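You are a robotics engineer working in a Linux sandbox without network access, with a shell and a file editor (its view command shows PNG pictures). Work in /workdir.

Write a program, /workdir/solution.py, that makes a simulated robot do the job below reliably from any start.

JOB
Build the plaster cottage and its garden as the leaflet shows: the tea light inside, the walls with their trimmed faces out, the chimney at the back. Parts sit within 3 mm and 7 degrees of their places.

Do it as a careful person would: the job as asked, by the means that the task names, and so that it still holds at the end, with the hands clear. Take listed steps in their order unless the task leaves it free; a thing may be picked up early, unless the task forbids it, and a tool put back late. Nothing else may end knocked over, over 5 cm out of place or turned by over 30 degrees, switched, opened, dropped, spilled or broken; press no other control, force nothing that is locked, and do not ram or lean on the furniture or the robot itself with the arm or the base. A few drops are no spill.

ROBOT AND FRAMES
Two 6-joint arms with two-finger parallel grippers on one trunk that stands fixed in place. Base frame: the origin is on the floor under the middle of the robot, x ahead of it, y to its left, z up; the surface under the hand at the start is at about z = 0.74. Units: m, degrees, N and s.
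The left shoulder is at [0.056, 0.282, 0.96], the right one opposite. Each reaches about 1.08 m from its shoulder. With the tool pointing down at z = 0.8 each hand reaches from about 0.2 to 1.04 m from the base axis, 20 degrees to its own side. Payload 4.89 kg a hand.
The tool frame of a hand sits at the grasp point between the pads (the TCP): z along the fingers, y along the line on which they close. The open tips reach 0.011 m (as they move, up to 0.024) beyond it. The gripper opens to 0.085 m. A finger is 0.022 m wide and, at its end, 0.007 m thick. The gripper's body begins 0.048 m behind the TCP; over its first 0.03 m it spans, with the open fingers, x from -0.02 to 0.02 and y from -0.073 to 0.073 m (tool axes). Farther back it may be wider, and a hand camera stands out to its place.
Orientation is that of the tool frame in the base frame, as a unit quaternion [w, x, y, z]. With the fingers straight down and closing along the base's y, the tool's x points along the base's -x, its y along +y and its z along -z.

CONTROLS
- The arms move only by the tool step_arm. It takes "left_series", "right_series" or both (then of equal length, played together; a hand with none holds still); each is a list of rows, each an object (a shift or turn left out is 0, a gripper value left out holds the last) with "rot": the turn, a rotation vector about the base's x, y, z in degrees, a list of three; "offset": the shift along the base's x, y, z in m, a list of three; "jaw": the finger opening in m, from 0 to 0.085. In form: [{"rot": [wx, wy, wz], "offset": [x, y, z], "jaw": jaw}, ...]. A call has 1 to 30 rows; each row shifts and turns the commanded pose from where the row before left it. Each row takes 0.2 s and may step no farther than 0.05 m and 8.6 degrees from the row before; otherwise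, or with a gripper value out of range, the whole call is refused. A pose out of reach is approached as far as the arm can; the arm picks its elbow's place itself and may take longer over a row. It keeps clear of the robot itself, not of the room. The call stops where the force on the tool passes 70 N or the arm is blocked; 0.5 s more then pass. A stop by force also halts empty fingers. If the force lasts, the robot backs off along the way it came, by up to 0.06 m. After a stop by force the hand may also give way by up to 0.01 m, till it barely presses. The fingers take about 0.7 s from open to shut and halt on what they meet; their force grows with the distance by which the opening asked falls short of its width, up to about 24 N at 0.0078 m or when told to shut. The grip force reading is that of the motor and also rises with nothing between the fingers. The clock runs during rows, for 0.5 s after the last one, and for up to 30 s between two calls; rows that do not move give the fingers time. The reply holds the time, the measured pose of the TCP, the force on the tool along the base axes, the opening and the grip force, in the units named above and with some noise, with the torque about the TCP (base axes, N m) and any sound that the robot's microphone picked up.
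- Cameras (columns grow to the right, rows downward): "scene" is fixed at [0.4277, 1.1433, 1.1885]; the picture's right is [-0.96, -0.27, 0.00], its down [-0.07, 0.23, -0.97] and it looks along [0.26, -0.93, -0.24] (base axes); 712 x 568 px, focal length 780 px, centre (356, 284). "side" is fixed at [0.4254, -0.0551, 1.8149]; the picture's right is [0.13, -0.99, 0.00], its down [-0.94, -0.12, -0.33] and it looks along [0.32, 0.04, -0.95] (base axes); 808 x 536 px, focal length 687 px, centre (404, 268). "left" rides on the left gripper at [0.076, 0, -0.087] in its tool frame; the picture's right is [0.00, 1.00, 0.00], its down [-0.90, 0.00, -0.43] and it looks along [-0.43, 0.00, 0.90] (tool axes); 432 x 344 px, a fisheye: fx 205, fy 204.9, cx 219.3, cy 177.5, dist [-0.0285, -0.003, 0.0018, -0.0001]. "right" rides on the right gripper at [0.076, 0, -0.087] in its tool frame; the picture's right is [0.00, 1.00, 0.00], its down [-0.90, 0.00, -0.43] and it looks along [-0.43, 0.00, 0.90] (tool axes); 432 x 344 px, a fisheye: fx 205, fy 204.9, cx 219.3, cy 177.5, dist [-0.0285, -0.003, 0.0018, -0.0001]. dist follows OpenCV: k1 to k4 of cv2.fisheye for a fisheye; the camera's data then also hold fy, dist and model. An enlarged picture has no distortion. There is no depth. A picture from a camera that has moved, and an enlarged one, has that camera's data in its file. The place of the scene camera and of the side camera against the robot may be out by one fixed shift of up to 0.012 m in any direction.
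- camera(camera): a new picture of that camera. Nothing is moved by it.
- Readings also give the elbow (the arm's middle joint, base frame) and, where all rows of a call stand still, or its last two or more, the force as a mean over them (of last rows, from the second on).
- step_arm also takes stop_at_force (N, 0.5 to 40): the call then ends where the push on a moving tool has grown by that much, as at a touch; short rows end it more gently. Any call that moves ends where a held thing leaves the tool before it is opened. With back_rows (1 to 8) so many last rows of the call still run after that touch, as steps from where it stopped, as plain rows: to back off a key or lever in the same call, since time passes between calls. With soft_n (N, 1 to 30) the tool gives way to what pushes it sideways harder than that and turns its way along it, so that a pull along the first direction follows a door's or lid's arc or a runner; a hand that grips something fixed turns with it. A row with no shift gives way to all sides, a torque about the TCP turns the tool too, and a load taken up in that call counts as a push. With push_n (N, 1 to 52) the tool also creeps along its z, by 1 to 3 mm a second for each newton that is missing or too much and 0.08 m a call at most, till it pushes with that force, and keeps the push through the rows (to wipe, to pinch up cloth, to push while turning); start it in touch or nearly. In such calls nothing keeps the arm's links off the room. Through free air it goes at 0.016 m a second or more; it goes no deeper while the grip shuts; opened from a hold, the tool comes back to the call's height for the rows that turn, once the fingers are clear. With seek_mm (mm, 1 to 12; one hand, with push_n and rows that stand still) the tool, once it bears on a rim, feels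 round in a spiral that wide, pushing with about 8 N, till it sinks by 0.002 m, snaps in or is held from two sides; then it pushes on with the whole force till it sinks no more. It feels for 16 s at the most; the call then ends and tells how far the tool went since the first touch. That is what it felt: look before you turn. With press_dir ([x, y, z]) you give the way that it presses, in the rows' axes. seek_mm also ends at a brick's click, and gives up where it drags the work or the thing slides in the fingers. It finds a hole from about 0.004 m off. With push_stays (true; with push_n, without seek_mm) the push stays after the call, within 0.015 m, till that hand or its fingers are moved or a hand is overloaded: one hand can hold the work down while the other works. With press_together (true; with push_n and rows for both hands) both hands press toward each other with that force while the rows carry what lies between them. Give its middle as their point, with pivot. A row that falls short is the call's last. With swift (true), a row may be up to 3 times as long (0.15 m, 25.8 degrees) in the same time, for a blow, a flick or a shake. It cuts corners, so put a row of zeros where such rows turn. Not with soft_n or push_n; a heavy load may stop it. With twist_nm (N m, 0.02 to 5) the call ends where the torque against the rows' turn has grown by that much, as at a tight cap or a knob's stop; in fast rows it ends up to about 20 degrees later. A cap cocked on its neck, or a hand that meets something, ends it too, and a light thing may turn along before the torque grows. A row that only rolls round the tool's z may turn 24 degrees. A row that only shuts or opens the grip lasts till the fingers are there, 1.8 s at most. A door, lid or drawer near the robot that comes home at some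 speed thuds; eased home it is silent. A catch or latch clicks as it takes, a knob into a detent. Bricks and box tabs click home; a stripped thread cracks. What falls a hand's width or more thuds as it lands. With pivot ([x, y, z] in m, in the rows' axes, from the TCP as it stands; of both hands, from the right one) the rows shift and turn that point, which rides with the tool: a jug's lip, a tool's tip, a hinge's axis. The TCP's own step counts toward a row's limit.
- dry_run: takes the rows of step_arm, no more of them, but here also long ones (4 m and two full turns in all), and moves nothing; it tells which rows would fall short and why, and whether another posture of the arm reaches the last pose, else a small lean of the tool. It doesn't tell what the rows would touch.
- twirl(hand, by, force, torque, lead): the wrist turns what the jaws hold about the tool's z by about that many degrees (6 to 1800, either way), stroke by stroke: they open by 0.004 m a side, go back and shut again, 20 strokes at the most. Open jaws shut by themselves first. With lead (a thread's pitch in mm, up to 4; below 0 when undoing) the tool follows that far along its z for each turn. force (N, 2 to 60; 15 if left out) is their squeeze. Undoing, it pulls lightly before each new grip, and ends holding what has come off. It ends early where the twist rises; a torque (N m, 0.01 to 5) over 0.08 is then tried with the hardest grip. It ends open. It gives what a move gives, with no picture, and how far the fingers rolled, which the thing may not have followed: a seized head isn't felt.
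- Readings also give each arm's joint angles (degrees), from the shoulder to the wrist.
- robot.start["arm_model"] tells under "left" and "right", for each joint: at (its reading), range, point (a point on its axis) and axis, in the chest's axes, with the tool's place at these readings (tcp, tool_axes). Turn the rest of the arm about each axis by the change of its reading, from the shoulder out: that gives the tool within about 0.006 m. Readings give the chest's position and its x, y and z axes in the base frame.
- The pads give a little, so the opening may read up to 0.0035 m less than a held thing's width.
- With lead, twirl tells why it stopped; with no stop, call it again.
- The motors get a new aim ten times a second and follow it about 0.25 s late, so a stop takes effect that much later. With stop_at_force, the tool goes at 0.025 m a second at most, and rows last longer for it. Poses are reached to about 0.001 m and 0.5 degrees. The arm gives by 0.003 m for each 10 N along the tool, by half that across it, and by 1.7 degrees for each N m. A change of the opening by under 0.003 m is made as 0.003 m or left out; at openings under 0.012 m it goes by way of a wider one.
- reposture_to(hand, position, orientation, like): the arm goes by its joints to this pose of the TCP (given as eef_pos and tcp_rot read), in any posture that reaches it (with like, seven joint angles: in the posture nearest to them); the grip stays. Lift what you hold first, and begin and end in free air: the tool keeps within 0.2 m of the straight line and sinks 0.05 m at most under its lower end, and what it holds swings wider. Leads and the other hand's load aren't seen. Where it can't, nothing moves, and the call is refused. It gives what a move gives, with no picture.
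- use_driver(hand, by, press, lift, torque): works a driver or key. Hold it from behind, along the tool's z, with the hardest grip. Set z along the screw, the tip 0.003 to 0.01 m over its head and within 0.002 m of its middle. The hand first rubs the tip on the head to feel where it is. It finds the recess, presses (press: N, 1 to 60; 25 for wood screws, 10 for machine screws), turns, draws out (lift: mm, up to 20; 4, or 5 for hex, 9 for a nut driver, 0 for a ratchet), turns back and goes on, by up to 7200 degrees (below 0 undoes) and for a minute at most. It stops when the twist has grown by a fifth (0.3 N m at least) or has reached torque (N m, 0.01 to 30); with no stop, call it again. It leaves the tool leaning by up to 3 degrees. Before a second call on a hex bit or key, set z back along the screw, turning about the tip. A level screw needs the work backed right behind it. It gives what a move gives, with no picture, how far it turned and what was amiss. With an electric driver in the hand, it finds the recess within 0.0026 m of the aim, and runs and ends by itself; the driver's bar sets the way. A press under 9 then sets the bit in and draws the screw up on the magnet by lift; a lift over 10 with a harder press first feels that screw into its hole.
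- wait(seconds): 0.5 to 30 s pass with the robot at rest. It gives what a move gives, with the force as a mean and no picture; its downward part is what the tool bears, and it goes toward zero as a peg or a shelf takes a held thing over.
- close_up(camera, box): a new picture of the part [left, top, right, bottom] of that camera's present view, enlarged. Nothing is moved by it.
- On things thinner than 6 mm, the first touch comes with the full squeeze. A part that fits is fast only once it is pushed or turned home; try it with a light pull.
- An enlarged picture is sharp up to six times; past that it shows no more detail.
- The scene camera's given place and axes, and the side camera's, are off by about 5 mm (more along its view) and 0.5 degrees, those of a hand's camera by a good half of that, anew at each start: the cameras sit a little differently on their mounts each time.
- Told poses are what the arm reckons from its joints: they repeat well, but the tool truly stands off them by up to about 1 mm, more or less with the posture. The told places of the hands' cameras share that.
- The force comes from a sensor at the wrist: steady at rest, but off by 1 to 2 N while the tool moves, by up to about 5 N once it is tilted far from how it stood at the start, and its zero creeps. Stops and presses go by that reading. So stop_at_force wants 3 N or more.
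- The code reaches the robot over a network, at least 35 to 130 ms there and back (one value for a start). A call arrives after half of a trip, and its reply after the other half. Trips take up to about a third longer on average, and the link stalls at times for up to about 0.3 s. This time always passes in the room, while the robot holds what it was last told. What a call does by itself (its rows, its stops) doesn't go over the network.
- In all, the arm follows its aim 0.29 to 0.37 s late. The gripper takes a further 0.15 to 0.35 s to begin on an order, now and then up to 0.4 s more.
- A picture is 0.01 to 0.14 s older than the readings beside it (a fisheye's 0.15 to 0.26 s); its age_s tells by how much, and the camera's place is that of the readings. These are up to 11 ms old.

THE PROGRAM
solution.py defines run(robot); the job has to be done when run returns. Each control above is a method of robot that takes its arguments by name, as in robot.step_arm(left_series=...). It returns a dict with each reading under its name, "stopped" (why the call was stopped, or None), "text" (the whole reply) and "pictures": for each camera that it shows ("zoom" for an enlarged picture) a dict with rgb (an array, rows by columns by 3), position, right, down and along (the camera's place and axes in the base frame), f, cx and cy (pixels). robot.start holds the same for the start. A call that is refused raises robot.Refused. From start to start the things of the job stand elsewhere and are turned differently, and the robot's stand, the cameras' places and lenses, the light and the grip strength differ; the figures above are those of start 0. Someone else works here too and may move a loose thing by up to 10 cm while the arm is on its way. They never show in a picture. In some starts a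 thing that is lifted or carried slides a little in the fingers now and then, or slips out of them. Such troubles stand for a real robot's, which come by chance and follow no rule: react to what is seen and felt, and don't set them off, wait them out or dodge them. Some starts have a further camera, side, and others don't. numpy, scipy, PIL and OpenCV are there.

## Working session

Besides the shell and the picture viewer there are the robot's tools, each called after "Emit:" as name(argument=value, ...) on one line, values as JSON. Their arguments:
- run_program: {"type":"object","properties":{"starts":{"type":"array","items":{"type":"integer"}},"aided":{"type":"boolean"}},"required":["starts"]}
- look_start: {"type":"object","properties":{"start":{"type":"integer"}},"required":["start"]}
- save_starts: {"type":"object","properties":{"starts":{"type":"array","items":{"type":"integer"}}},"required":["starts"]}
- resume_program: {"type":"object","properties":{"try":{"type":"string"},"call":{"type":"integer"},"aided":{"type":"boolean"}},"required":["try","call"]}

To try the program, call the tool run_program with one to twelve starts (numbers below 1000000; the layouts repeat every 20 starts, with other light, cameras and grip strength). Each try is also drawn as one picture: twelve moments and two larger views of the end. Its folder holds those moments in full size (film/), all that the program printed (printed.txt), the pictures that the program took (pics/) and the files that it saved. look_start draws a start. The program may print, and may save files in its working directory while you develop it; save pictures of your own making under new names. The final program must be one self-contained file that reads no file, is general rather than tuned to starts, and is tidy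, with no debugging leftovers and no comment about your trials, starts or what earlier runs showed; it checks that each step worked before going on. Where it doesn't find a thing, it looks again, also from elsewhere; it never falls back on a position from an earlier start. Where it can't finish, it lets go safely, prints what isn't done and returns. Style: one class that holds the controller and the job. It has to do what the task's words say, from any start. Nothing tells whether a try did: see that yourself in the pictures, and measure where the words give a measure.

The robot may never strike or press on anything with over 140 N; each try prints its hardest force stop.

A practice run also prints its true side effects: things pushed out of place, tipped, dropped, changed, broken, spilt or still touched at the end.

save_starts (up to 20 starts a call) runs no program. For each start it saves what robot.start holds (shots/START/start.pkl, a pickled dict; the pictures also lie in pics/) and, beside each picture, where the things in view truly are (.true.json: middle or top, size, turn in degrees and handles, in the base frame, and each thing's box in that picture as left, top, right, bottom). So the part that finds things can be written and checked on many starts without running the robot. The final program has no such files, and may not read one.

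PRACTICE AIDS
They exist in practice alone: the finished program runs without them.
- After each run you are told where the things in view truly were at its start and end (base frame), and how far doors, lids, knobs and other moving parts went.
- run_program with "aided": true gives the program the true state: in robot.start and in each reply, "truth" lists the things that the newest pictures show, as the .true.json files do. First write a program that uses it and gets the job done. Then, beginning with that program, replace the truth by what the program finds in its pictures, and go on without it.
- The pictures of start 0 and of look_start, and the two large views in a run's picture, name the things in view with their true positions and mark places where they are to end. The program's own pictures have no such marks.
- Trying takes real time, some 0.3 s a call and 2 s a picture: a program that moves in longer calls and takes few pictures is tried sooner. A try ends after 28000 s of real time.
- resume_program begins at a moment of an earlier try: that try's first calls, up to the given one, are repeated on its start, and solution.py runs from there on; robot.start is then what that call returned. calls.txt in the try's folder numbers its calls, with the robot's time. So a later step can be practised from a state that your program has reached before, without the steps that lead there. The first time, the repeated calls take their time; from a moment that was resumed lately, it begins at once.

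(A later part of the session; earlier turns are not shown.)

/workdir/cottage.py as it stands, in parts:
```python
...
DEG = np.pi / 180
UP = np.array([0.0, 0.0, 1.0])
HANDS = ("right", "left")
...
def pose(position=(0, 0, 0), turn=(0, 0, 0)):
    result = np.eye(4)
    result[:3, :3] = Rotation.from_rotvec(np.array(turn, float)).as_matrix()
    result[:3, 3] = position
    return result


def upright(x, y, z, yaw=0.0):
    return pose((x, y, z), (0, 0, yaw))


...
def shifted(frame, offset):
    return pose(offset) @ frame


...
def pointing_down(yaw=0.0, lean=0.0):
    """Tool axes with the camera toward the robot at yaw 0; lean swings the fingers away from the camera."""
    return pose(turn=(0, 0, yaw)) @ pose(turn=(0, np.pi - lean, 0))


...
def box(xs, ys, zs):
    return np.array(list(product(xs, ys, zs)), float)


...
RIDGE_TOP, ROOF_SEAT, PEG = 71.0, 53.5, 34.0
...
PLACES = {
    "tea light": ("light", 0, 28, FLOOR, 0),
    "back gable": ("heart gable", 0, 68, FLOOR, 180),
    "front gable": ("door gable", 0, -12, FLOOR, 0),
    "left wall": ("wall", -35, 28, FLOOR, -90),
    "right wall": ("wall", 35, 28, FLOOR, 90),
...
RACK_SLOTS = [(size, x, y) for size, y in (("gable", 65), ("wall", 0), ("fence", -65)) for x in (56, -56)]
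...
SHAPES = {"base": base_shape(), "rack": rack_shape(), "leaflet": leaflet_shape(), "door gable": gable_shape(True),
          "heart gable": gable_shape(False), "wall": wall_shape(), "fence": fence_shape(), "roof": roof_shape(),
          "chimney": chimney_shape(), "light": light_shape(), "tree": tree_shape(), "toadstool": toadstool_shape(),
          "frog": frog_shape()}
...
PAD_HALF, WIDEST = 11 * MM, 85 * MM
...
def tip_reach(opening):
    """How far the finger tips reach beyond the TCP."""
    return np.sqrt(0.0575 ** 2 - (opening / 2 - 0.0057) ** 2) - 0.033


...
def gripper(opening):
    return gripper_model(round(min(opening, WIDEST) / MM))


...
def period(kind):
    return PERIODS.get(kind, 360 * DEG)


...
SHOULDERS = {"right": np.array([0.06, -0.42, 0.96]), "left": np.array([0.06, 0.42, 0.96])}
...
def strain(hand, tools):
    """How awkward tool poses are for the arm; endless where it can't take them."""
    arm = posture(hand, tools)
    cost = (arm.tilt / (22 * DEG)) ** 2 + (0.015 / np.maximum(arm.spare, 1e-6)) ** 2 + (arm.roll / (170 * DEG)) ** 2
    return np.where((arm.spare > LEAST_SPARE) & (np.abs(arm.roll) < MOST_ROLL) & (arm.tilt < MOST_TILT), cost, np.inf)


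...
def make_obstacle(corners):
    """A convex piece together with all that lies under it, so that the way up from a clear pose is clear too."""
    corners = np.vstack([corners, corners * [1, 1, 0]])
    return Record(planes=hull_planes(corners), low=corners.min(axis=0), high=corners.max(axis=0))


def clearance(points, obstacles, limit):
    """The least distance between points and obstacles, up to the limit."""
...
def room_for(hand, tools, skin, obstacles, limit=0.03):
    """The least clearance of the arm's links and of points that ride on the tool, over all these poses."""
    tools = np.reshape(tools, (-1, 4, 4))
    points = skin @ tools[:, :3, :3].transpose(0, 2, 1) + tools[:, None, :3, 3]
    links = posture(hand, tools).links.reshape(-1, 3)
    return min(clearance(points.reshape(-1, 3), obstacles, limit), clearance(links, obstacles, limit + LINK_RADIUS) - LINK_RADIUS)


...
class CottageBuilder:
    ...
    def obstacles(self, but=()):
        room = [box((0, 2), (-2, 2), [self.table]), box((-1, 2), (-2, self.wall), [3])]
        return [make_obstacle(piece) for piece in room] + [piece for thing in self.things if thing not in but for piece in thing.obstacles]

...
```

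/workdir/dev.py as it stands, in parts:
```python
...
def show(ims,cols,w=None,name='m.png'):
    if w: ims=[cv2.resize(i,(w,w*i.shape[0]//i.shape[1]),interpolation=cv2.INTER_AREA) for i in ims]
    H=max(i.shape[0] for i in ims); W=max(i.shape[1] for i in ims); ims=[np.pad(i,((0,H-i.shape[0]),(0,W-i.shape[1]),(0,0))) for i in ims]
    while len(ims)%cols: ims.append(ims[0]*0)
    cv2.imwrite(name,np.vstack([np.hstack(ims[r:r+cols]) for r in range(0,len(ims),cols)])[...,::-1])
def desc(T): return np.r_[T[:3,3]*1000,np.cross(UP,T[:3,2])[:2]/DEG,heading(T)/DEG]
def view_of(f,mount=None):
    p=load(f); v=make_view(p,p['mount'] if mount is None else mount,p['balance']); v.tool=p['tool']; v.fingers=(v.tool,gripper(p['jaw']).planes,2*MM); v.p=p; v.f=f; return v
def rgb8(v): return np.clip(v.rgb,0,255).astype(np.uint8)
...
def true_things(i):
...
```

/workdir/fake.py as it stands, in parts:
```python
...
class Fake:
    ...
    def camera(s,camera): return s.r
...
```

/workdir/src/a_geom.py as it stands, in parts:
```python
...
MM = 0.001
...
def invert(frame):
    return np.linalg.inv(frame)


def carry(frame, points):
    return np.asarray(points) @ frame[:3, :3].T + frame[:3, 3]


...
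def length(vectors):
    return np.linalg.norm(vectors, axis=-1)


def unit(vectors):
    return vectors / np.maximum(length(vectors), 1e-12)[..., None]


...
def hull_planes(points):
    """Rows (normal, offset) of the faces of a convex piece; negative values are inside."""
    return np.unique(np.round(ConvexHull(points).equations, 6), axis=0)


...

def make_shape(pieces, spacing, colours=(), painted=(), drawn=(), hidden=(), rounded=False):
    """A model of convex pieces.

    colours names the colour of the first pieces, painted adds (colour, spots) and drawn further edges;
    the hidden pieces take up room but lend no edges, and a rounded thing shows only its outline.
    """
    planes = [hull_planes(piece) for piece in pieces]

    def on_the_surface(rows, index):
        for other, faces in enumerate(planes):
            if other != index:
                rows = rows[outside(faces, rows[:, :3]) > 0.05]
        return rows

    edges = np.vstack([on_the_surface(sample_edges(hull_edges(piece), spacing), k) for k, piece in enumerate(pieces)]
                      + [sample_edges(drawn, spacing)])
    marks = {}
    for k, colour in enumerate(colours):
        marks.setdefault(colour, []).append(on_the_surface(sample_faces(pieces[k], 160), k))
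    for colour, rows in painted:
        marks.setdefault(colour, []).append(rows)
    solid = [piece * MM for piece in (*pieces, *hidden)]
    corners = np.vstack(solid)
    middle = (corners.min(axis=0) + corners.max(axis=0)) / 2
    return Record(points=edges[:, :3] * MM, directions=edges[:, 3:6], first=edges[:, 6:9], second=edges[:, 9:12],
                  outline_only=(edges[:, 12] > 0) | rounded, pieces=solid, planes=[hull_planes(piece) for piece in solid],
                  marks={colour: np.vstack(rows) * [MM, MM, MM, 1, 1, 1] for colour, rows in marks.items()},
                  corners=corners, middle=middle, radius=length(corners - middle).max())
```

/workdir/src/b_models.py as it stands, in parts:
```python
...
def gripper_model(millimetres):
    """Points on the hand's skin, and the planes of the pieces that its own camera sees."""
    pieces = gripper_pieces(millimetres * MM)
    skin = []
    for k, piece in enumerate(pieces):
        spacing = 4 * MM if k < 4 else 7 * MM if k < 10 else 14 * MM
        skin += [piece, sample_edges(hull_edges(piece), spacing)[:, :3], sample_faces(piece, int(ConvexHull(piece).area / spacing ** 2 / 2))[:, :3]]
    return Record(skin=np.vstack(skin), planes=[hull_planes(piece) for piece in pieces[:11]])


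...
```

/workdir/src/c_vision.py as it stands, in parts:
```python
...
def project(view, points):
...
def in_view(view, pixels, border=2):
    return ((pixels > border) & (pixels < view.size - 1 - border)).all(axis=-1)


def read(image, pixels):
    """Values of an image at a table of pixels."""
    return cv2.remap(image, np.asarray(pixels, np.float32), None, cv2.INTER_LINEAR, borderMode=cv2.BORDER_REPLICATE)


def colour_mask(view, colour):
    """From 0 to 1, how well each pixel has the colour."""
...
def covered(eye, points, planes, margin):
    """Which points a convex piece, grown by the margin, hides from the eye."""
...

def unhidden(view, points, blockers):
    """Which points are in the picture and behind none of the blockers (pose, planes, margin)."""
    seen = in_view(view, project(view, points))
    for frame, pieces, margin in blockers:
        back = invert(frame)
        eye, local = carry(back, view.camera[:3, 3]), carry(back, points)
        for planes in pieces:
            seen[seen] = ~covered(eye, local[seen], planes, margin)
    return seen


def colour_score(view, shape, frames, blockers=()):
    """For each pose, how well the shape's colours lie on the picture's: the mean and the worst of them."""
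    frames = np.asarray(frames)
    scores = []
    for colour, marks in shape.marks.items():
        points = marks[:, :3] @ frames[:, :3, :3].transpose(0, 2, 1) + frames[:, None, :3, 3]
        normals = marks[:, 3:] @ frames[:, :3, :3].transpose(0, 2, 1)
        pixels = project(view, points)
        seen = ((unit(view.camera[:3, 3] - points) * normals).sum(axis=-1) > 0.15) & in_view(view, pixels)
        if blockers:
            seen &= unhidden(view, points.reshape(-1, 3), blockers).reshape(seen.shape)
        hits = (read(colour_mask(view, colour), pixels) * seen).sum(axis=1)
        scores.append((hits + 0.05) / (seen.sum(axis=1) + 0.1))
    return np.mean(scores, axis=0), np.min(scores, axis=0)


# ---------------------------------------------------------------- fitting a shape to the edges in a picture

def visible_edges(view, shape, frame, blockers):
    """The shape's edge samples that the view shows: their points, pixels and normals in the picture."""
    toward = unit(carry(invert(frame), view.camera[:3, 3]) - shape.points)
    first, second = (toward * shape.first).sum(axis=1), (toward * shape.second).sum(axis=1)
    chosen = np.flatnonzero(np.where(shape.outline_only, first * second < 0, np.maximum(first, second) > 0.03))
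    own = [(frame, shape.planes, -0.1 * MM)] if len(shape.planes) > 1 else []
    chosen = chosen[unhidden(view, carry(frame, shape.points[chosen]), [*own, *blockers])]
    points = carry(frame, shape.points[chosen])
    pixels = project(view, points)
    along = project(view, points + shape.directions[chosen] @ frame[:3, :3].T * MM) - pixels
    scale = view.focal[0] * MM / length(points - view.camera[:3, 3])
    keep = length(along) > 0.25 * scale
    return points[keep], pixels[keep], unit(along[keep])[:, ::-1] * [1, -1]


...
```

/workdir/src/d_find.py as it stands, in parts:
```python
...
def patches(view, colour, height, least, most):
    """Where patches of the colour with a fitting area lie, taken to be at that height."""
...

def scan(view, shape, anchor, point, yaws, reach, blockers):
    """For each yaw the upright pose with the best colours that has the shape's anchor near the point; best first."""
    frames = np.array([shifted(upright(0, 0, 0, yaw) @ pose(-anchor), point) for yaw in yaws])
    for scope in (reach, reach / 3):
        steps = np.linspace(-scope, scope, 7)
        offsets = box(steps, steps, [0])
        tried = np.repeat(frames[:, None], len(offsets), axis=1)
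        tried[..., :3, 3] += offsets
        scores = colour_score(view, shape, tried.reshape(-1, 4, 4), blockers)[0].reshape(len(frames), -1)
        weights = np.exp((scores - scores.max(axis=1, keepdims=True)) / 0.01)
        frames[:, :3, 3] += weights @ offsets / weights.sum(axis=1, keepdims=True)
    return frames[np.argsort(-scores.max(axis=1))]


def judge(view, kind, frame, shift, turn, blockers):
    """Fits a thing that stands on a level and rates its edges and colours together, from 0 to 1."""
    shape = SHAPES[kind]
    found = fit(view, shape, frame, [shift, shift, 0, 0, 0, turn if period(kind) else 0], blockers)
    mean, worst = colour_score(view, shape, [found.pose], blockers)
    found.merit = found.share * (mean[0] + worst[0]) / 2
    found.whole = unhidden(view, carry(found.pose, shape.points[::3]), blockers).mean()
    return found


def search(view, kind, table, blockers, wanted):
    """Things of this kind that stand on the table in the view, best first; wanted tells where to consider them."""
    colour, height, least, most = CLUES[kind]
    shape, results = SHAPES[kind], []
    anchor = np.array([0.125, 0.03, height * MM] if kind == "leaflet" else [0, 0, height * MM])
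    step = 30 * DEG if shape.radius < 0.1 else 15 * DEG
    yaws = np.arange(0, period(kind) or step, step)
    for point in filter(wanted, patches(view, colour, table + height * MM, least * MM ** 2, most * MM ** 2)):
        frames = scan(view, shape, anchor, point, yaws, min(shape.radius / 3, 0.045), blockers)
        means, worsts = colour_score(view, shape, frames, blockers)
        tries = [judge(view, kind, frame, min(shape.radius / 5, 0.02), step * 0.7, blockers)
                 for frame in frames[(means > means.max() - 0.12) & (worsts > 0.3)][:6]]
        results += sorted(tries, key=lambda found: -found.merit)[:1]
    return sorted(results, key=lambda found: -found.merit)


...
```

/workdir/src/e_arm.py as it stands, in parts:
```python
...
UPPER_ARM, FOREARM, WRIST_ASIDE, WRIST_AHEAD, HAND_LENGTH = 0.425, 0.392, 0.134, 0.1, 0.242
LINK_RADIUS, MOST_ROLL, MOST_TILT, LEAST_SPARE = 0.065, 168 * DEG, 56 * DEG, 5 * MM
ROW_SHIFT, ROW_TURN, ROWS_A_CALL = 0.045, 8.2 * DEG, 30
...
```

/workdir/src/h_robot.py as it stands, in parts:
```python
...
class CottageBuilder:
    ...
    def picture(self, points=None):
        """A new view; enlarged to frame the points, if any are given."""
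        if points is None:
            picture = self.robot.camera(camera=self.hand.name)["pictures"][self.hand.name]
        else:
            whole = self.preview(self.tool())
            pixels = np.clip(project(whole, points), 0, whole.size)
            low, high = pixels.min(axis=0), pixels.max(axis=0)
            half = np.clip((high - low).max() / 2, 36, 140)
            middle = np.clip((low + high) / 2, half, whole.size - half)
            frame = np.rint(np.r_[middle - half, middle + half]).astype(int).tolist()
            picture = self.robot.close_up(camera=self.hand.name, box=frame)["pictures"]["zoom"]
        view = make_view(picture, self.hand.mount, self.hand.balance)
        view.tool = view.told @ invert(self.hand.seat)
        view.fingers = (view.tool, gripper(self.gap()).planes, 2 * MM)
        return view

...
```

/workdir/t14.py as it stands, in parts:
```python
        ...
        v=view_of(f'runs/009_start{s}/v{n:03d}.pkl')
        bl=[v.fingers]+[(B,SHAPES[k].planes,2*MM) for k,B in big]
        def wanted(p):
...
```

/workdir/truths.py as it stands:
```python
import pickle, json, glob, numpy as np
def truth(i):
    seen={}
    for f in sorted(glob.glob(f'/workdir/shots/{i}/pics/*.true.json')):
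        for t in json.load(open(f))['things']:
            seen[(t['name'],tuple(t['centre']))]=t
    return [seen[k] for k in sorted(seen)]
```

```bash
cd /workdir && python3 - <<'E'
s=open('src/a_geom.py').read()
s=s.replace('''def make_shape(''','''def make_solid(pieces):
    """The faces of convex pieces, with a ball round each."""
    centres = np.array([(piece.min(axis=0) + piece.max(axis=0)) / 2 for piece in pieces])
    return Record(planes=[hull_planes(piece) for piece in pieces], centres=centres,
                  radii=np.array([length(piece - centre).max() for piece, centre in zip(pieces, centres)]))


def make_shape(''')
s=s.replace('''    solid = [piece * MM for piece in (*pieces, *hidden)]
    corners = np.vstack(solid)''','''    pieces = [piece * MM for piece in (*pieces, *hidden)]
    corners = np.vstack(pieces)''').replace("pieces=solid, planes=[hull_planes(piece) for piece in solid],","pieces=pieces, solid=make_solid(pieces),")
open('src/a_geom.py','w').write(s)
s=open('src/b_models.py').read()
s=s.replace("planes=[hull_planes(piece) for piece in pieces[:11]])","solid=make_solid(pieces[:11]))").replace("and the planes of the pieces","and the pieces")
open('src/b_models.py','w').write(s)
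s=open('src/c_vision.py').read()
a=s.index('def unhidden'); b=s.index('# ---------------------------------------------------------------- fitting')
s=s[:a]+'''def unhidden(view, points, blockers):
    """Which points are in the picture and behind none of the blockers (pose, solid, margin)."""
    seen = in_view(view, project(view, points))
    ways = unit(points - view.camera[:3, 3])
    for frame, solid, margin in blockers:
        centres = carry(frame, solid.centres) - view.camera[:3, 3]
        close = length(centres) ** 2 - np.maximum(ways @ centres.T, 0) ** 2 < (solid.radii + 2 * abs(margin)) ** 2
        back = invert(frame)
        for k in np.flatnonzero(close.any(axis=0)):
            chosen = np.flatnonzero(close[:, k] & seen)
            seen[chosen] = ~covered(carry(back, view.camera[:3, 3]), carry(back, points[chosen]), solid.planes[k], margin)
    return seen


def colour_scores(view, shape, frames, blockers=(), colours=None):
    """For each of the shape's colours and each pose, how well its spots lie on that colour in the picture."""
    frames = np.asarray(frames)
    scores = []
    for colour in colours or shape.marks:
        marks = shape.marks[colour]
        points = marks[:, :3] @ frames[:, :3, :3].transpose(0, 2, 1) + frames[:, None, :3, 3]
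        normals = marks[:, 3:] @ frames[:, :3, :3].transpose(0, 2, 1)
        seen = (unit(view.camera[:3, 3] - points) * normals).sum(axis=-1) > 0.15
        seen[seen] = unhidden(view, points[seen], blockers)
        hits = (read(colour_mask(view, colour), project(view, points)) * seen).sum(axis=1)
        scores.append((hits + 0.05) / (seen.sum(axis=1) + 0.1))
    return np.array(scores)


'''+s[b:]
s=s.replace("own = [(frame, shape.planes, -0.1 * MM)] if len(shape.planes) > 1 else []","own = [(frame, shape.solid, -0.1 * MM)] if len(shape.pieces) > 1 else []")
open('src/c_vision.py','w').write(s)
s=open('src/d_find.py').read()
s=s.replace('''def scan(view, shape, anchor, point, yaws, reach, blockers):''','''def scan(view, shape, colours, anchor, point, yaws, reach):''')
s=s.replace("scores = colour_score(view, shape, tried.reshape(-1, 4, 4), blockers)[0].reshape(len(frames), -1)","scores = colour_scores(view, shape, tried.reshape(-1, 4, 4), [view.fingers], colours).mean(axis=0).reshape(len(frames), -1)")
s=s.replace('''best first."""
    frames = np.array([shifted''','''best first."""
    frames = np.array([shifted''')
s=s.replace('''    return frames[np.argsort(-scores.max(axis=1))]''','''    best = scores.max(axis=1)
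    return [frames[k] for k in np.argsort(-best) if best[k] > max(0.5, best.max() - 0.1)]''')
s=s.replace('''    mean, worst = colour_score(view, shape, [found.pose], blockers)
    found.merit = found.share * (mean[0] + worst[0]) / 2''','''    scores = colour_scores(view, shape, [found.pose], blockers)
    found.merit = found.share * (scores.mean() + scores.min()) / 2''')
a=s.index('    for point in filter(wanted'); b=s.index('        results += sorted')
s=s[:a]+'''    colours = [colour] if kind == "roof" else None
    for point in filter(wanted, patches(view, colour, table + height * MM, least * MM ** 2, most * MM ** 2)):
        frames = scan(view, shape, colours, anchor, point, yaws, min(shape.radius / 3, 0.045))
        tries = [judge(view, kind, frame, min(shape.radius / 5, 0.02), step * 0.7, blockers) for frame in frames[:8]]
'''+s[b:]
open('src/d_find.py','w').write(s)
E
sed -i 's/gripper(self.gap()).planes/gripper(self.gap()).solid/' src/h_robot.py; sed -i "s/gripper(p\['jaw'\]).planes/gripper(p['jaw']).solid/" dev.py; sed -i 's/SHAPES\[k\].planes/SHAPES[k].solid/' t14.py;  python3 t14.py roof,frog "(0,2,3,4,5,6,7,8,10,11)"
```

```text
roof 18.3s 20:0.91/0.6,0.80 21:0.84,0.25/0.7 22:0.87,0.85 23:0.76,0.71/0.7,0.63/0.8 25:0.82,0.77/0.9,0.73/0.9 26:0.90/0.5,0.87 30:0.83,0.82/0.9 31:0.81,0.78/0.5 32:0.76,0.75 33:0.84,0.81/0.6 34:0.82,0.50/0.5 37:0.78,0.21/0.7 
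   BAD 20:5:0.51/0.3(2,180) 21:3:0.44/0.2(28,97) 21:5:0.52/0.5(5,180) 21:6:0.21/0.4(22,-96) 23:0:0.46/0.5(7,-180) 23:4:0.49/0.4(6,-180) 25:3:0.58/0.2(3,-90) 31:2:0.24/0.7(9,100) 33:3:0.44/0.5(22,180) 34:5:0.53/0.5(8,180)
frog 5.8s 20:0.81/0.3,0.78 21:0.96/0.4,0.68 22:0.80,0.70 23:0.82 25:0.73,0.72,0.65/0.7 26:0.85,0.71 30:0.91/0.5,0.86/0.9,0.79 31:0.91,0.69 32:0.90,0.80,0.73 33:0.84,0.72 34:0.88 37:0.90,0.85,0.70 
   BAD 34:4:0.72/0.5(8,180)
```

```bash
cd /workdir && cat > src/f_plan.py <<'E'


# ---------------------------------------------------------------- choosing grips

# Ways to take each kind: the point between the pads (mm), the turn of the line on which they close (degrees
# from y), the width and how far the tips reach past the point (mm), the most lean (degrees) and a handicap.
GABLE_GRIPS = [((0, 0, 66), 0, 10, 14, 55, 0), ((20, 0, 56), 0, 10, 12, 55, 0.4), ((-20, 0, 56), 0, 10, 12, 55, 0.4)]
GRIPS = {
    "door gable": GABLE_GRIPS,
    "heart gable": GABLE_GRIPS,
    "wall": [((0, 0, 42), 0, 10, 10, 55, 0), ((16, 0, 44), 0, 10, 10, 55, 0.4), ((-16, 0, 44), 0, 10, 10, 55, 0.4)],
    "fence": [((0, 0, 26), 0, 8, 9, 55, 0), ((13, 0, 26), 0, 8, 9, 55, 0.4), ((-13, 0, 26), 0, 8, 9, 55, 0.4),
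              ((0, 0, 26), 90, 61, 8, 55, 2)],
    "roof": [((0, 0, 65), 90, 22, 7, 55, 0), ((0, 18, 65), 90, 22, 7, 55, 1), ((0, -18, 65), 90, 22, 7, 55, 1),
             ((0, PEG, 76), 0, 10, 3.5, 30, 12)],
    "chimney": [((0, 0, 25), 0, 24.8, 8, 55, 0)],
    "light": [((0, 0, 14.5), 0, 35.5, 4.5, 55, 0)],
    "tree": [((0, 0, 42), 0, 32.5, 7, 55, 0)],
    "toadstool": [((0, 0, 24), 0, 32, 6, 55, 0)],
    "frog": [((0, 2.75, 7.5), 0, 28, 2.2, 15, 0), ((0, 0, 7), 90, 38.2, 2.5, 55, 1)],
}
LEANS = (0, 5, 10, 15, 22, 30, 38, 46, 54)
PLAY, LEAST_ROOM, HOVER = 9 * MM, 1.2 * MM, 45 * MM
CHANGE_OF_HANDS, RELAY = 0.4, 5.0


def symmetries(kind):
    step = period(kind) or 15 * DEG
    return [upright(0, 0, 0, yaw) for yaw in np.arange(0, 359 * DEG, step)]


@lru_cache(maxsize=None)
def grips_for(kind):
    """Every grip that suits a kind: the tool's pose in the part's axes, the width and a handicap."""
    own = [make_obstacle(piece) for piece in (shifted_up(piece) for piece in SHAPES[kind].pieces)]
    grips = []
    for (point, axis, width, depth, most, handicap), lean, sign, side in product(GRIPS[kind], LEANS, (1, -1), (0, 1, -1)):
        aside = side * (PAD_HALF - max(depth, 4.5) * MM)
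        if lean > most or (lean == 0 and sign < 0) or (side and depth > 8):
            continue
        for yaw in (axis, axis + 180) if period(kind) > np.pi else (axis,):
            tool = shifted(pointing_down(yaw * DEG, sign * lean * DEG), np.array(point) * MM)
            tool = tool @ pose((-aside, 0, depth * MM - tip_reach(width * MM)))
            if clearance(carry(shifted(tool, UP), gripper(width * MM + PLAY).skin), own, 0.01) > 2.5 * MM:
                grips += [Record(tool=turn @ tool, width=width * MM, handicap=handicap + 0.4 * abs(side)) for turn in symmetries(kind)]
    return grips


class Planner:
    """Rates the moves of one part among the given obstacles."""

    def __init__(self, kind, obstacles, hand):
        self.kind, self.grips, self.obstacles, self.hand, self.known = kind, grips_for(kind), obstacles, hand, {}
        self.tools = np.array([grip.tool for grip in self.grips])
        self.handicaps = np.array([grip.handicap for grip in self.grips])

    def strains(self, hand, frames):
        tools = np.asarray(frames)[:, None] @ self.tools
        return np.maximum(strain(hand, tools), strain(hand, shifted(tools, UP * HOVER)) / 2)

    def crowding(self, hand, frame, grip):
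        tool = frame @ grip.tool
        key = (hand, grip.width, (np.round(tool, 4) + 0.0).tobytes())
        if key not in self.known:
            skin = np.vstack([gripper(grip.width).skin, gripper(grip.width + PLAY).skin])
            room = room_for(hand, tool, skin, self.obstacles, 0.015)
            self.known[key] = (3 * MM / room) ** 2 if room > LEAST_ROOM else np.inf
        return self.known[key]

    def move(self, start, goal, limit=np.inf):
        """The cheapest hand and grip for a move, if any costs less than the limit."""
        goals = [goal @ turn for turn in symmetries(self.kind)]
        best = None
        for hand in HANDS:
            bounds = self.strains(hand, [start]) + self.strains(hand, goals) + self.handicaps + CHANGE_OF_HANDS * (hand != self.hand)
            for flat in np.argsort(bounds, axis=None):
                j, k = divmod(flat, len(self.grips))
                if not bounds[j, k] < limit:
                    break
                cost = bounds[j, k] + self.crowding(hand, start, self.grips[k])
                if cost < limit:
                    cost += self.crowding(hand, goals[j], self.grips[k])
                if cost < limit:
                    best, limit = Record(hand=hand, grip=self.grips[k], goal=goals[j], cost=cost, last=True), cost
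        return best

    def first_move(self, start, goal, rests):
        """The move to the goal, or to one of the resting poses where two moves are much easier than one."""
        best = self.move(start, goal)
        limit = (best.cost if best else 200) - RELAY
        for rest in rests() if limit > 0 else ():
            second = self.move(rest, goal, limit)
            first = second and self.move(start, rest, limit - second.cost)
            if first:
                best, limit, first.last = first, first.cost + second.cost, False
        return best
E
python3 - <<'E'
s=open('/workdir/src/f_plan.py').read()
s=s.replace("own = [make_obstacle(piece) for piece in (shifted_up(piece) for piece in SHAPES[kind].pieces)]","own = [make_obstacle(piece + UP) for piece in SHAPES[kind].pieces]")
open('/workdir/src/f_plan.py','w').write(s)
E
cat > t15.py <<'E'
from dev import *
import sys
for k in GRIPS: t0=time.time(); print(k,len(grips_for(k)),f'{time.time()-t0:.1f}',end='; ')
print()
def obst(k,T): return [make_obstacle(carry(T,p)) for p in SHAPES[k].pieces]
def test(T,wall,tag):
    T=[Record(kind=k,pose=B,place=None,obstacles=obst(k,B)) for k,B in T]
    base=[t for t in T if t.kind=='base'][0]; rack=[t for t in T if t.kind=='rack']
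    room=[make_obstacle(p) for p in [box((0, 2), (-2, 2), [.74]), box((-1, 2), (-2, wall), [3])]]
    hand='right'; out=[]; t0=time.time()
    for name,(kind,x,y,z,yaw) in PLACES.items():
        goal=base.pose@upright(x*MM,y*MM,z*MM,yaw*DEG); txt=''
        for hop in range(3):
            opts=[]
            for part in T:
                if part.kind==kind and not part.place:
                    obs=room+[o for t in T if t is not part for o in t.obstacles]
                    def rests():
                        if kind in('wall','fence','door gable','heart gable'):
                            return [rack[0].pose@upright(x*MM,y*MM,.008,a) for s,x,y in RACK_SLOTS if s in kind for a in(0,np.pi)
                               if all(length((t.pose[:2,3]-carry(rack[0].pose,[x*MM,y*MM,0])[:2]))>.02 for t in T if t is not part)] if rack else []
                        G=box(np.arange(.66,.95,.03),np.arange(-.5,.2,.03),[.745]); r=SHAPES[kind].radius
                        G=[g for g in G if clearance(g[None],obs[1:],.2)>r+.03]
                        G=sorted(G,key=lambda g:length(g-[.68,-.3,.74]))[:1]
                        return [upright(g[0],g[1],.74,a) for g in G for a in np.arange(0,period(kind) or .1,30*DEG)]
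                    m=Planner(kind,obs,hand).first_move(part.pose,goal,rests)
                    if m: opts.append((m.cost+5*(not m.last),len(opts),m,part))
            if not opts: txt+='NONE!!!'; part=[p for p in T if p.kind==kind and not p.place][0]; part.place=name; part.pose=goal; part.obstacles=obst(kind,goal); break
            _,_,m,part=min(opts); hand=m.hand
            txt+=f"{hand[0]}{np.degrees(np.arccos(-m.grip.tool[2,2])):.0f}:{m.cost:.1f}"+('*' if m.grip.handicap>1.5 else '')+('' if m.last else '>')
            part.pose=m.goal; part.obstacles=obst(kind,m.goal)
            if m.last: part.place=name; break
        out.append(txt)
    print(tag,f'{time.time()-t0:.0f}s',' '.join(out))
if __name__=='__main__':
  from truths import truth
  print(list(PLACES))
  for s in range(20):
    bow=[t['centre'][1] for t in truth(s) if t['name']=='gift bow cast']
    test(true_things(s),bow[0]-1.18+.015 if bow else -.8,s)
E
python3 t15.py
```

```text
door gable 102 0.0; heart gable 102 0.0; wall 102 0.0; fence 204 0.2; roof 306 0.2; chimney 204 0.0; light 1224 0.0; tree 1224 0.0; toadstool 1224 0.0; frog 144 0.1; 
['tea light', 'back gable', 'front gable', 'left wall', 'right wall', 'roof', 'chimney', 'left tree', 'right tree', 'frog', 'toadstool', 'left fence', 'right fence']
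0 3s r0:2.3 l0:1.2>l30:5.0 l5:0.9 l5:1.4 l22:3.4 r0:0.6 r5:0.7 r5:1.0 r0:0.4 r0:6.3 r5:0.5 l5:1.3 l5:1.5
1 2s r0:2.2 r10:1.7 r30:5.9 r0:0.7 r15:2.2 r0:0.3 r5:0.4 r0:0.4 r0:0.4 r0:6.4 r5:0.5 r5:1.5 r5:4.3*
2 3s r0:2.2 r0:0.6 r0:0.7 r0:0.3 r0:0.5 r0:0.7 r0:0.2 r0:0.4 r5:0.6 r0:6.7 r5:0.5 r5:1.1 r0:1.2
3 3s rnan:2.2 r0:0.4 r5:0.8 r0:0.8 r0:0.3 r0:0.8 r5:0.5 r0:0.3 r0:0.5 l0:6.7 r5:0.9 r5:1.0 r5:1.1
4 2s r0:2.3 r15:5.5 l15:3.0 r5:0.9 l0:1.0>r5:0.9 r0:0.8 r5:0.4 r5:0.9 r0:0.4 r0:6.1 r5:0.5 r0:1.0 r15:2.1
5 2s r0:2.3 r0:3.4 r15:2.8 r0:0.5 r0:0.8 r0:0.9 r15:2.0 r10:1.9 r0:0.5 r0:6.2 r5:0.5 r5:1.1 r5:1.1
6 3s r0:2.2 l0:0.8 l0:0.5 l0:0.6 l0:0.5 r0:0.7 r0:0.3 r0:0.1 r0:0.6 r0:6.8 r0:0.3 l5:1.3 l0:1.1
7 2s r0:2.2 l22:4.1 l5:0.8 l5:0.9 l22:3.8 NONE!!! r0:0.7 rnan:0.5 r0:0.4 r0:6.0 r5:0.5 l5:1.4 l5:1.8
8 2s r0:2.2 r22:4.4 l5:1.2 l5:1.0 r5:1.2 r0:1.1 r0:0.3 r0:0.5 r0:0.4 r0:5.9 r5:0.5 r5:1.1 r5:1.3
9 3s r0:2.2 r5:0.5 l0:0.9 l0:0.5 l0:0.6 r0:0.7 r0:0.2 r0:0.1 r0:0.4 NONE!!! r0:0.2 r0:1.3 r5:1.4
10 2s rnan:2.2 r10:1.7 l30:5.8 r0:0.8 l0:1.0>r0:0.8 r0:0.5 r0:0.4 r0:0.5 r0:0.4 r0:6.2 r5:0.5 r5:1.0 r5:1.6
11 2s r0:2.2 r0:0.5 r10:1.5 r0:0.2 r5:1.4 r0:0.4 r0:0.3 r0:0.5 r5:0.5 r0:6.0 r5:0.5 r5:1.0 r5:1.1
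12 2s r0:2.3 l0:1.3>l38:8.8 l10:1.5 l10:1.8 r10:3.2 NONE!!! r5:0.7 r5:0.8 r0:0.4 r0:5.9 r22:2.9 r5:1.2 r5:1.3
13 3s r0:2.2 l0:0.7 l0:0.7 l5:0.7 l0:0.6 r5:1.3 r0:0.2 r0:0.5 rnan:0.3 r0:6.4 r5:0.4 r5:1.2 r5:1.3
14 2s rnan:2.3 r5:1.2 r22:4.8 r0:0.3 l0:1.1>r0:0.7 r0:0.3 r5:0.7 r5:0.6 r22:2.6 r0:6.0 r5:0.5 r5:1.0 r5:1.4
15 3s r0:2.3 l22:4.0 l5:0.9 l5:0.7 r5:1.8 r0:0.4 r5:0.7 l5:0.9 r0:0.8 r0:6.5 r5:0.5 r0:1.1 l0:1.8
16 3s rnan:2.2 r0:0.7 l0:1.1 l0:0.6 r0:1.1 r0:0.2 r0:0.3 r0:0.5 r0:0.3 r0:6.4 r5:0.4 r5:0.9 r5:1.0
17 2s r0:2.2 r0:0.6 r0:0.6 r0:0.3 r0:0.5 r0:0.7 r0:0.2 r0:0.4 r0:0.4 r0:6.0 r5:0.5 r5:1.1 r0:1.2
18 3s r0:2.2 r0:0.3 l0:0.9 l0:0.6 l0:0.3 r0:0.5 r0:0.2 rnan:0.3 r15:1.5 r0:6.1 r0:0.5 r5:1.1 r5:1.2
19 3s r0:2.2 r0:0.3 l10:2.0 r0:0.8 r5:1.2 r0:0.3 r0:0.2 r0:0.1 r0:0.4 r0:1.2>r0:6.9 r0:0.2 r5:1.3 r5:1.4/workdir/t15.py:30: RuntimeWarning: invalid value encountered in arccos
  txt+=f"{hand[0]}{np.degrees(np.arccos(-m.grip.tool[2,2])):.0f}:{m.cost:.1f}"+('*' if m.grip.handicap>1.5 else '')+('' if m.last else '>')
```

```bash
cd /workdir && cat > t16.py <<'E'
from t15 import *
from truths import truth
def plot(T,wall):
    im=np.full((800,1300,3),255,np.uint8)
    f=lambda P:np.c_[(0.45-P[:,1])*1000,(1.25-P[:,0])*1000].astype(np.int32)
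    for k,B in T:
        for p in SHAPES[k].pieces: cv2.polylines(im,[cv2.convexHull(f(carry(B,p)))],True,(0,0,0))
        cv2.putText(im,k,tuple(map(int,f(B[None,:3,3])[0])),0,.5,(255,0,0))
    cv2.line(im,(int((.45-wall)*1000),0),(int((.45-wall)*1000),800),(255,0,0))
    for h in HANDS: cv2.circle(im,tuple(map(int,f(SHOULDERS[h][None])[0])),925,(0,0,255))
    return im
ims=[]
for s,kind in((7,'roof'),(12,'roof'),(9,'frog'),(19,'frog')):
    T=true_things(s); bow=[t['centre'][1] for t in truth(s) if t['name']=='gift bow cast']; wall=bow[0]-1.165
    room=[make_obstacle(p) for p in [box((0, 2), (-2, 2), [.74]), box((-1, 2), (-2, wall), [3])]]
    obs=room+[o for k,B in T if k!=kind for o in obst(k,B)]; P=Planner(kind,obs,'right'); S=[B for k,B in T if k==kind][0]
    st=P.strains('right',[S])[0]; cr=np.array([P.crowding('right',S,g) for g in P.grips])
    print(s,desc(S),wall,np.isfinite(st).sum(),np.isfinite(cr).sum(),np.sort(st+cr+P.handicaps)[:5])
    for k in np.argsort(st+cr)[:4]: print('   ',desc(P.grips[k].tool),st[k],cr[k],P.grips[k].handicap)
    ims.append(plot(T,wall))
show(ims,2,w=900)
E
python3 t16.py
```

```text
door gable 102 0.0; heart gable 102 0.0; wall 102 0.0; fence 204 0.2; roof 306 0.2; chimney 204 0.0; light 1224 0.0; tree 1224 0.0; toadstool 1224 0.0; frog 144 0.1; 
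7 [ 836. -545.  740.    0.    0.   93.] -0.6940000000000001 232 0 [inf inf inf inf inf]
    [ -0.    -0.    82.26  -0.     0.   -90.  ] 0.8766099518711762 inf 0.0
    [ 0.    0.   82.26  0.   -0.   90.  ] 0.029135438242823587 inf 0.0
    [  0.     4.    82.26  -0.     0.   -90.  ] 0.8746989414608383 inf 0.4
    [-0.   -4.   82.26  0.   -0.   90.  ] 0.02972696083397683 inf 0.4
12 [ 986. -615.  740.    0.    0.  168.] -0.744 0 126 [inf inf inf inf inf]
    [ -0.    -0.    82.26  -0.     0.   -90.  ] inf inf 0.0
    [ 0.    0.   82.26  0.   -0.   90.  ] inf inf 0.0
    [  0.     4.    82.26  -0.     0.   -90.  ] inf inf 0.4
    [-0.   -4.   82.26  0.   -0.   90.  ] inf inf 0.4
9 [ 567.25 -214.05  740.      0.      0.    -89.  ] -0.6940000000000001 93 100 [0.56 0.65 0.71 0.74 0.79]
    [ -0.    -6.5   27.42  -0.     0.   -90.  ] 0.003185687727777987 0.4491972204961653 1.4
    [ -0.    -0.    27.42  -0.     0.   -90.  ] 0.0031927643321604656 0.4491972204961653 1.0
    [  0.     6.5   27.42  -0.     0.   -90.  ] 0.003203779709840938 0.4491972204961653 1.4
    [  0.     4.7   27.91  -4.99   0.   -90.  ] 0.05481762170937737 0.48417376369048815 1.4
19 [852.76  -9.64 740.     0.     0.    16.  ] -0.744 89 99 [0.54 0.56 0.85 0.87 0.89]
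    [ -6.5    2.75  29.2   -0.     0.   180.  ] 0.15092626152158675 0.3203987184051299 0.4
    [  4.58   2.75  29.68  -0.     4.99 180.  ] 0.1467537323376652 0.34144487588037126 0.4
    [ -0.     2.75  29.2   -0.     0.   180.  ] 0.21700634749199718 0.3203987184051299 0.0
    [ -1.89   2.75  29.12  -0.     4.99 180.  ] 0.1259257903321333 0.43139618263720003 0.0
```

View /workdir/m.png

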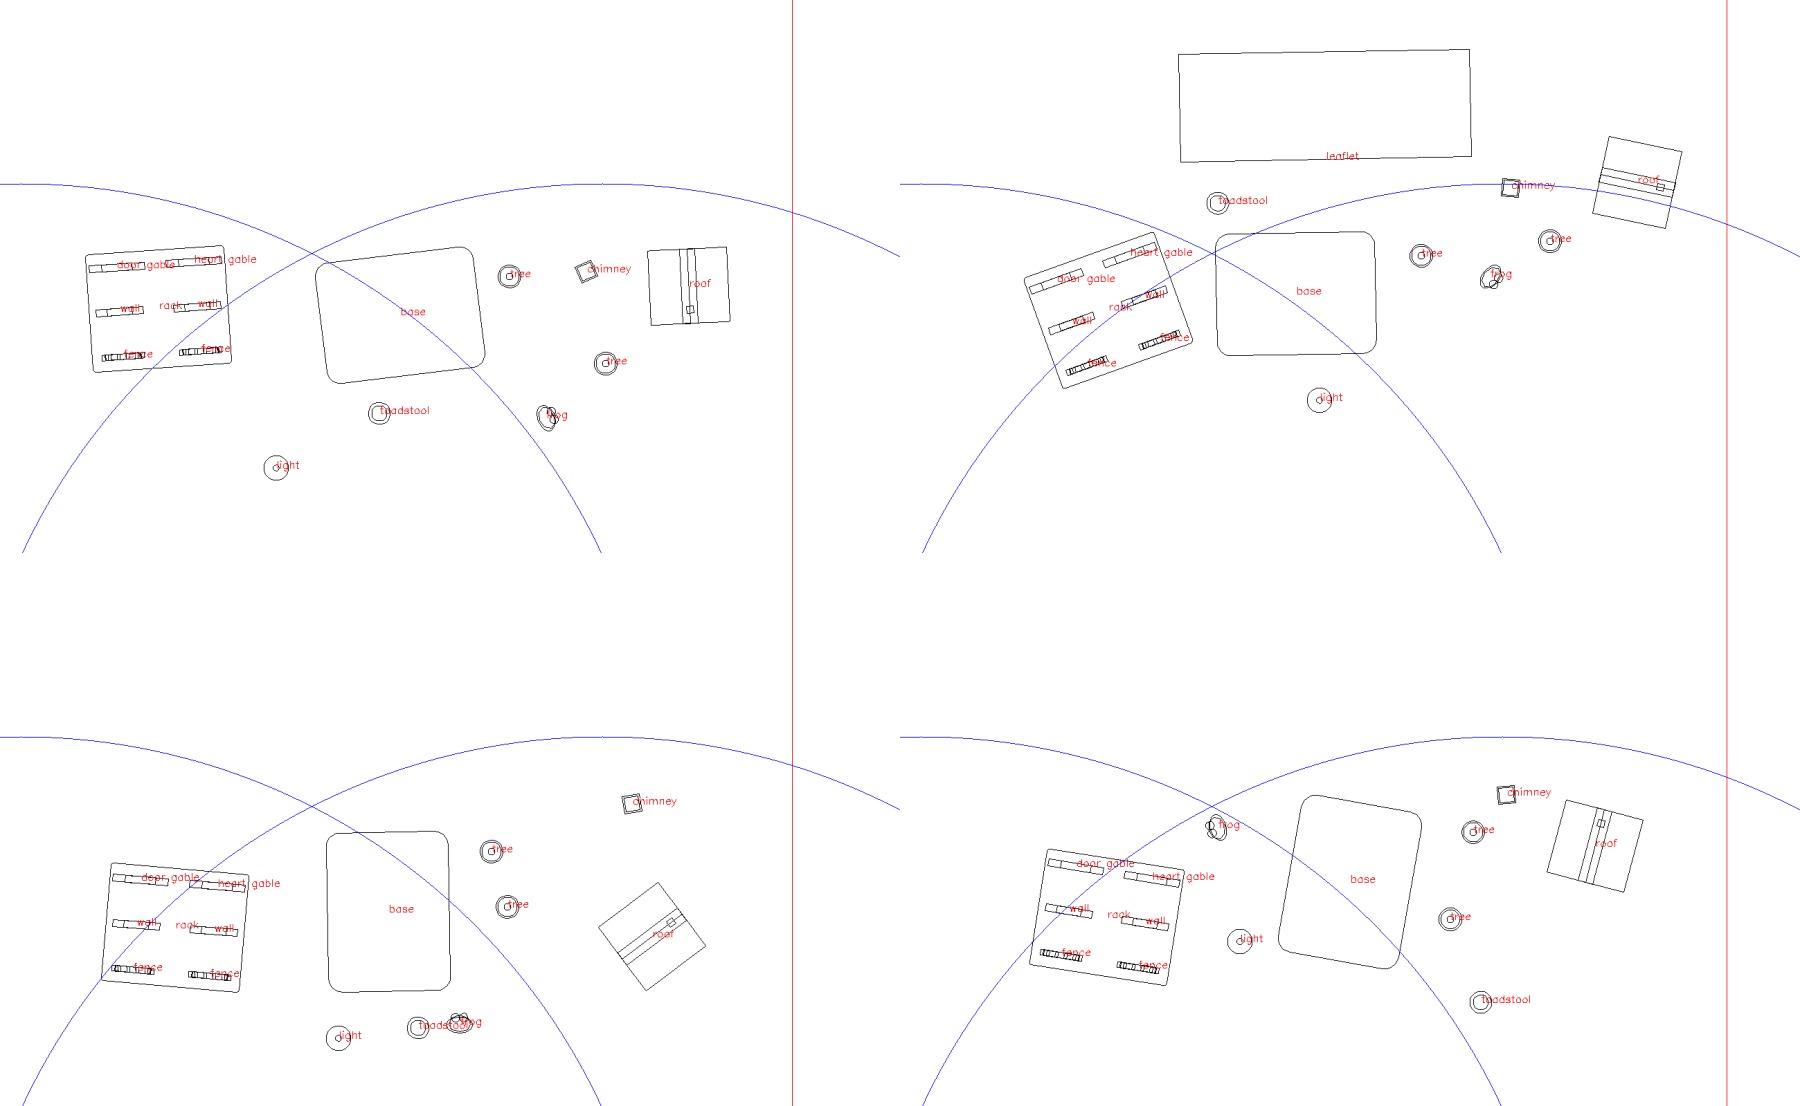

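```bash
cd /workdir && python3 - <<'E'
s=open('src/f_plan.py').read()
a=s.index('# Ways to take'); b=s.index('LEANS =')
s=s[:a]+'''# Ways to take each kind: the point between the pads (mm), the turn of the line on which they close (degrees from y),
# the width, how far the tips reach past the point and how far the pads may sit to one side (mm), and a handicap.
GABLE_GRIPS = [((0, 0, 66), 0, 10, 14, 0, 0), ((20, 0, 56), 0, 10, 12, 0, 0.4), ((-20, 0, 56), 0, 10, 12, 0, 0.4)]
GRIPS = {
    "door gable": GABLE_GRIPS,
    "heart gable": GABLE_GRIPS,
    "wall": [((0, 0, 42), 0, 10, 11, 0, 0), ((16, 0, 44), 0, 10, 11, 0, 0.4), ((-16, 0, 44), 0, 10, 11, 0, 0.4)],
    "fence": [((0, 0, 26), 0, 8, 10, 0, 0), ((13, 0, 26), 0, 8, 10, 0, 0.4), ((-13, 0, 26), 0, 8, 10, 0, 0.4),
              ((0, 0, 26), 90, 61, 8, 3, 2)],
    "roof": [((0, 0, 64), 90, 22, 8, 4, 0), ((0, 18, 64), 90, 22, 8, 4, 1), ((0, -18, 64), 90, 22, 8, 4, 1),
             ((0, PEG, 76), 0, 10, 3.5, 6, 15)],
    "chimney": [((0, 0, 25), 0, 24.8, 8, 4, 0)],
    "light": [((0, 0, 14.5), 0, 35.5, 4.5, 6, 0)],
    "tree": [((0, 0, 42), 0, 32.5, 8, 5, 0)],
    "toadstool": [((0, 0, 24), 0, 32, 7, 5, 0)],
    "frog": [((0, 2.75, 6.5), 0, 28, 3, 2, 0), ((0, 0, 6.5), 90, 38.2, 3, 6.5, 1.5)],
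}
'''+s[b:]
a=s.index('    for (point, axis, width'); b=s.index('    return grips')
s=s[:a]+'''    for point, axis, width, depth, aside, handicap in GRIPS[kind]:
        point, width, depth = np.array(point) * MM, width * MM, depth * MM
        for yaw, lean, side in product((axis, axis + 180) if period(kind) > np.pi else (axis,), LEANS, {0, aside, -aside}):
            tool = shifted(pointing_down(yaw * DEG, lean * DEG), point) @ pose((side * MM, 0, depth - tip_reach(width)))
            too_low = max(0.0, point[2] - depth - carry(tool, gripper(width).skin)[:, 2].min())
            tool = shifted(tool, UP * too_low)
            if too_low < 0.4 * depth and clearance(carry(shifted(tool, UP), gripper(width + PLAY).skin), own, 0.01) > LEAST_ROOM:
                cost = handicap + 0.3 * bool(side) + 2 * too_low / depth
                grips += [Record(tool=turn @ tool, width=width, handicap=cost) for turn in symmetries(kind)]
'''+s[b:]
s=s.replace("LEANS = (0, 5, 10, 15, 22, 30, 38, 46, 54)","LEANS = (0, *(sign * lean for lean in (5, 10, 16, 22, 28, 35, 42, 50) for sign in (1, -1)))")
open('src/f_plan.py','w').write(s)
s=open('t15.py').read()
s=s.replace("def obst(k,T): return [make_obstacle(carry(T,p))","def obst(k,T): return [make_obstacle(carry(T,p)-UP*2*MM*(k=='base'))").replace("np.arccos(-m.grip.tool[2,2])","np.arccos(min(1,-m.grip.tool[2,2]))").replace("-1.18+.015","-1.18+.005")
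open('t15.py','w').write(s)
E
sed -i 's/LEAST_SPARE = 0.065,/LEAST_SPARE = 0.06,/' src/e_arm.py; python3 t15.py
```

```text
door gable 102 0.1; heart gable 102 0.0; wall 102 0.0; fence 164 0.2; roof 254 0.2; chimney 140 0.1; light 576 0.1; tree 792 0.1; toadstool 744 0.0; frog 62 0.1; 
['tea light', 'back gable', 'front gable', 'left wall', 'right wall', 'roof', 'chimney', 'left tree', 'right tree', 'frog', 'toadstool', 'left fence', 'right fence']
0 1s r0:0.7 l0:1.2>l28:5.1 l5:1.0 l5:1.5 l16:3.7 r0:0.6 r5:0.8 r5:1.1 r0:0.4 r0:5.4 r0:0.7 l0:1.4 l5:1.7
1 1s r0:0.7 r10:1.9 r28:6.7 r0:0.7 r16:2.9 r0:0.3 r0:0.4 r0:0.4 r0:0.4 r0:5.5 r0:0.6 r0:1.6 r5:4.5*
2 1s r0:0.6 r0:0.6 r0:0.7 r0:0.3 r0:0.5 r0:0.7 r0:0.2 r0:0.4 r0:0.6 r0:5.8 r0:0.6 r0:1.2 r0:1.3
3 1s r0:0.6 r0:0.4 r5:0.9 r0:0.8 r0:0.3 r0:0.8 r5:0.6 r0:0.4 r0:0.5 l0:5.8 r0:0.9 r0:1.1 r0:1.2
4 1s r0:0.7 r16:5.3 l16:3.4 r5:1.0 l0:1.0>r5:1.0 r0:0.8 r5:0.6 r5:1.0 r0:0.4 r0:5.2 r0:0.7 r0:1.1 r16:2.4
5 1s r0:0.7 r0:3.4 r16:3.0 r0:0.5 r0:0.8 r0:0.9 r16:2.4 r10:2.3 r0:0.5 r0:5.3 r0:0.7 r0:1.1 r0:1.2
6 1s r0:0.7 l0:0.8 l0:0.5 l0:0.6 l0:0.5 r0:0.7 r0:0.3 r0:0.2 r0:0.5 r0:5.9 r0:0.3 l0:1.4 l0:1.2
7 1s r0:0.7 l22:4.5 l5:0.9 l5:1.0 l22:4.3 r0:1.7 r0:0.3 r0:0.5 r0:0.4 r0:5.1 r0:0.6 l0:1.5 l5:1.9
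8 1s r0:0.7 r22:4.8 l5:1.3 r0:1.1 l16:4.1 r0:1.5 r0:0.3 r0:0.6 r0:0.4 r0:5.0 r0:0.6 r0:1.1 r5:1.4
9 1s r0:0.6 r5:0.6 l0:0.9 l0:0.5 l0:0.6 r0:0.7 r0:0.2 r0:0.1 r0:0.4 r10:6.5 r0:0.2 r0:1.4 r0:1.6
10 1s r0:0.7 r10:2.0 l28:6.1 r0:0.8 l0:1.0>r0:0.8 r0:0.5 r0:0.4 r0:0.5 r0:0.4 r0:5.3 r0:0.6 r0:1.1 r5:1.8
11 1s r0:0.7 r0:0.5 r10:1.7 r0:0.2 r5:1.5 r0:0.4 r0:0.3 r0:0.5 r0:0.6 r0:5.1 r0:0.6 r0:1.1 r0:1.2
12 1s r0:0.7 l0:1.3>l35:7.7 l10:1.6 l10:2.1 r10:3.4 NONE!!! r5:0.8 r5:0.9 r0:0.4 r0:5.0 r22:3.5 r0:1.2 r0:1.4
13 1s r0:0.7 l0:0.7 l0:0.7 l0:0.7 l0:0.6 r0:1.4 r0:0.2 r0:0.5 r0:0.3 r0:5.5 r5:0.6 r0:1.3 r0:1.3
14 1s r0:0.7 r5:1.3 r28:4.9 r0:0.3 l0:1.1>r0:0.7 r0:0.3 r5:0.8 r0:0.7 r16:3.2 r0:5.1 r0:0.6 r0:1.1 r5:1.5
15 1s r0:0.7 l22:4.4 l5:1.0 l5:0.8 r5:1.9 r0:0.4 r5:0.8 l5:1.1 r0:0.8 r0:5.6 r0:0.7 r0:1.2 l0:1.8
16 1s r0:0.7 r0:0.7 l0:1.1 l0:0.6 r0:1.1 r0:0.2 r0:0.3 r0:0.5 r0:0.4 r0:5.5 r5:0.7 r0:1.0 r0:1.1
17 1s r0:0.6 r0:0.6 r0:0.6 r0:0.3 r0:0.5 r0:0.7 r0:0.2 r0:0.4 r0:0.4 r0:5.1 r0:0.5 r0:1.1 r0:1.3
18 1s r0:0.6 r0:0.3 l0:0.9 l0:0.6 l0:0.3 r0:0.5 r0:0.2 r0:0.3 r10:1.5 r0:5.2 r0:0.5 r0:1.1 r0:1.3
19 1s r0:0.7 r0:0.3 l10:2.3 r0:0.8 r5:1.3 r0:0.3 r0:0.2 r0:0.1 r0:0.4 r0:1.7>r10:6.2 r0:0.2 r0:1.4 r0:1.5
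```

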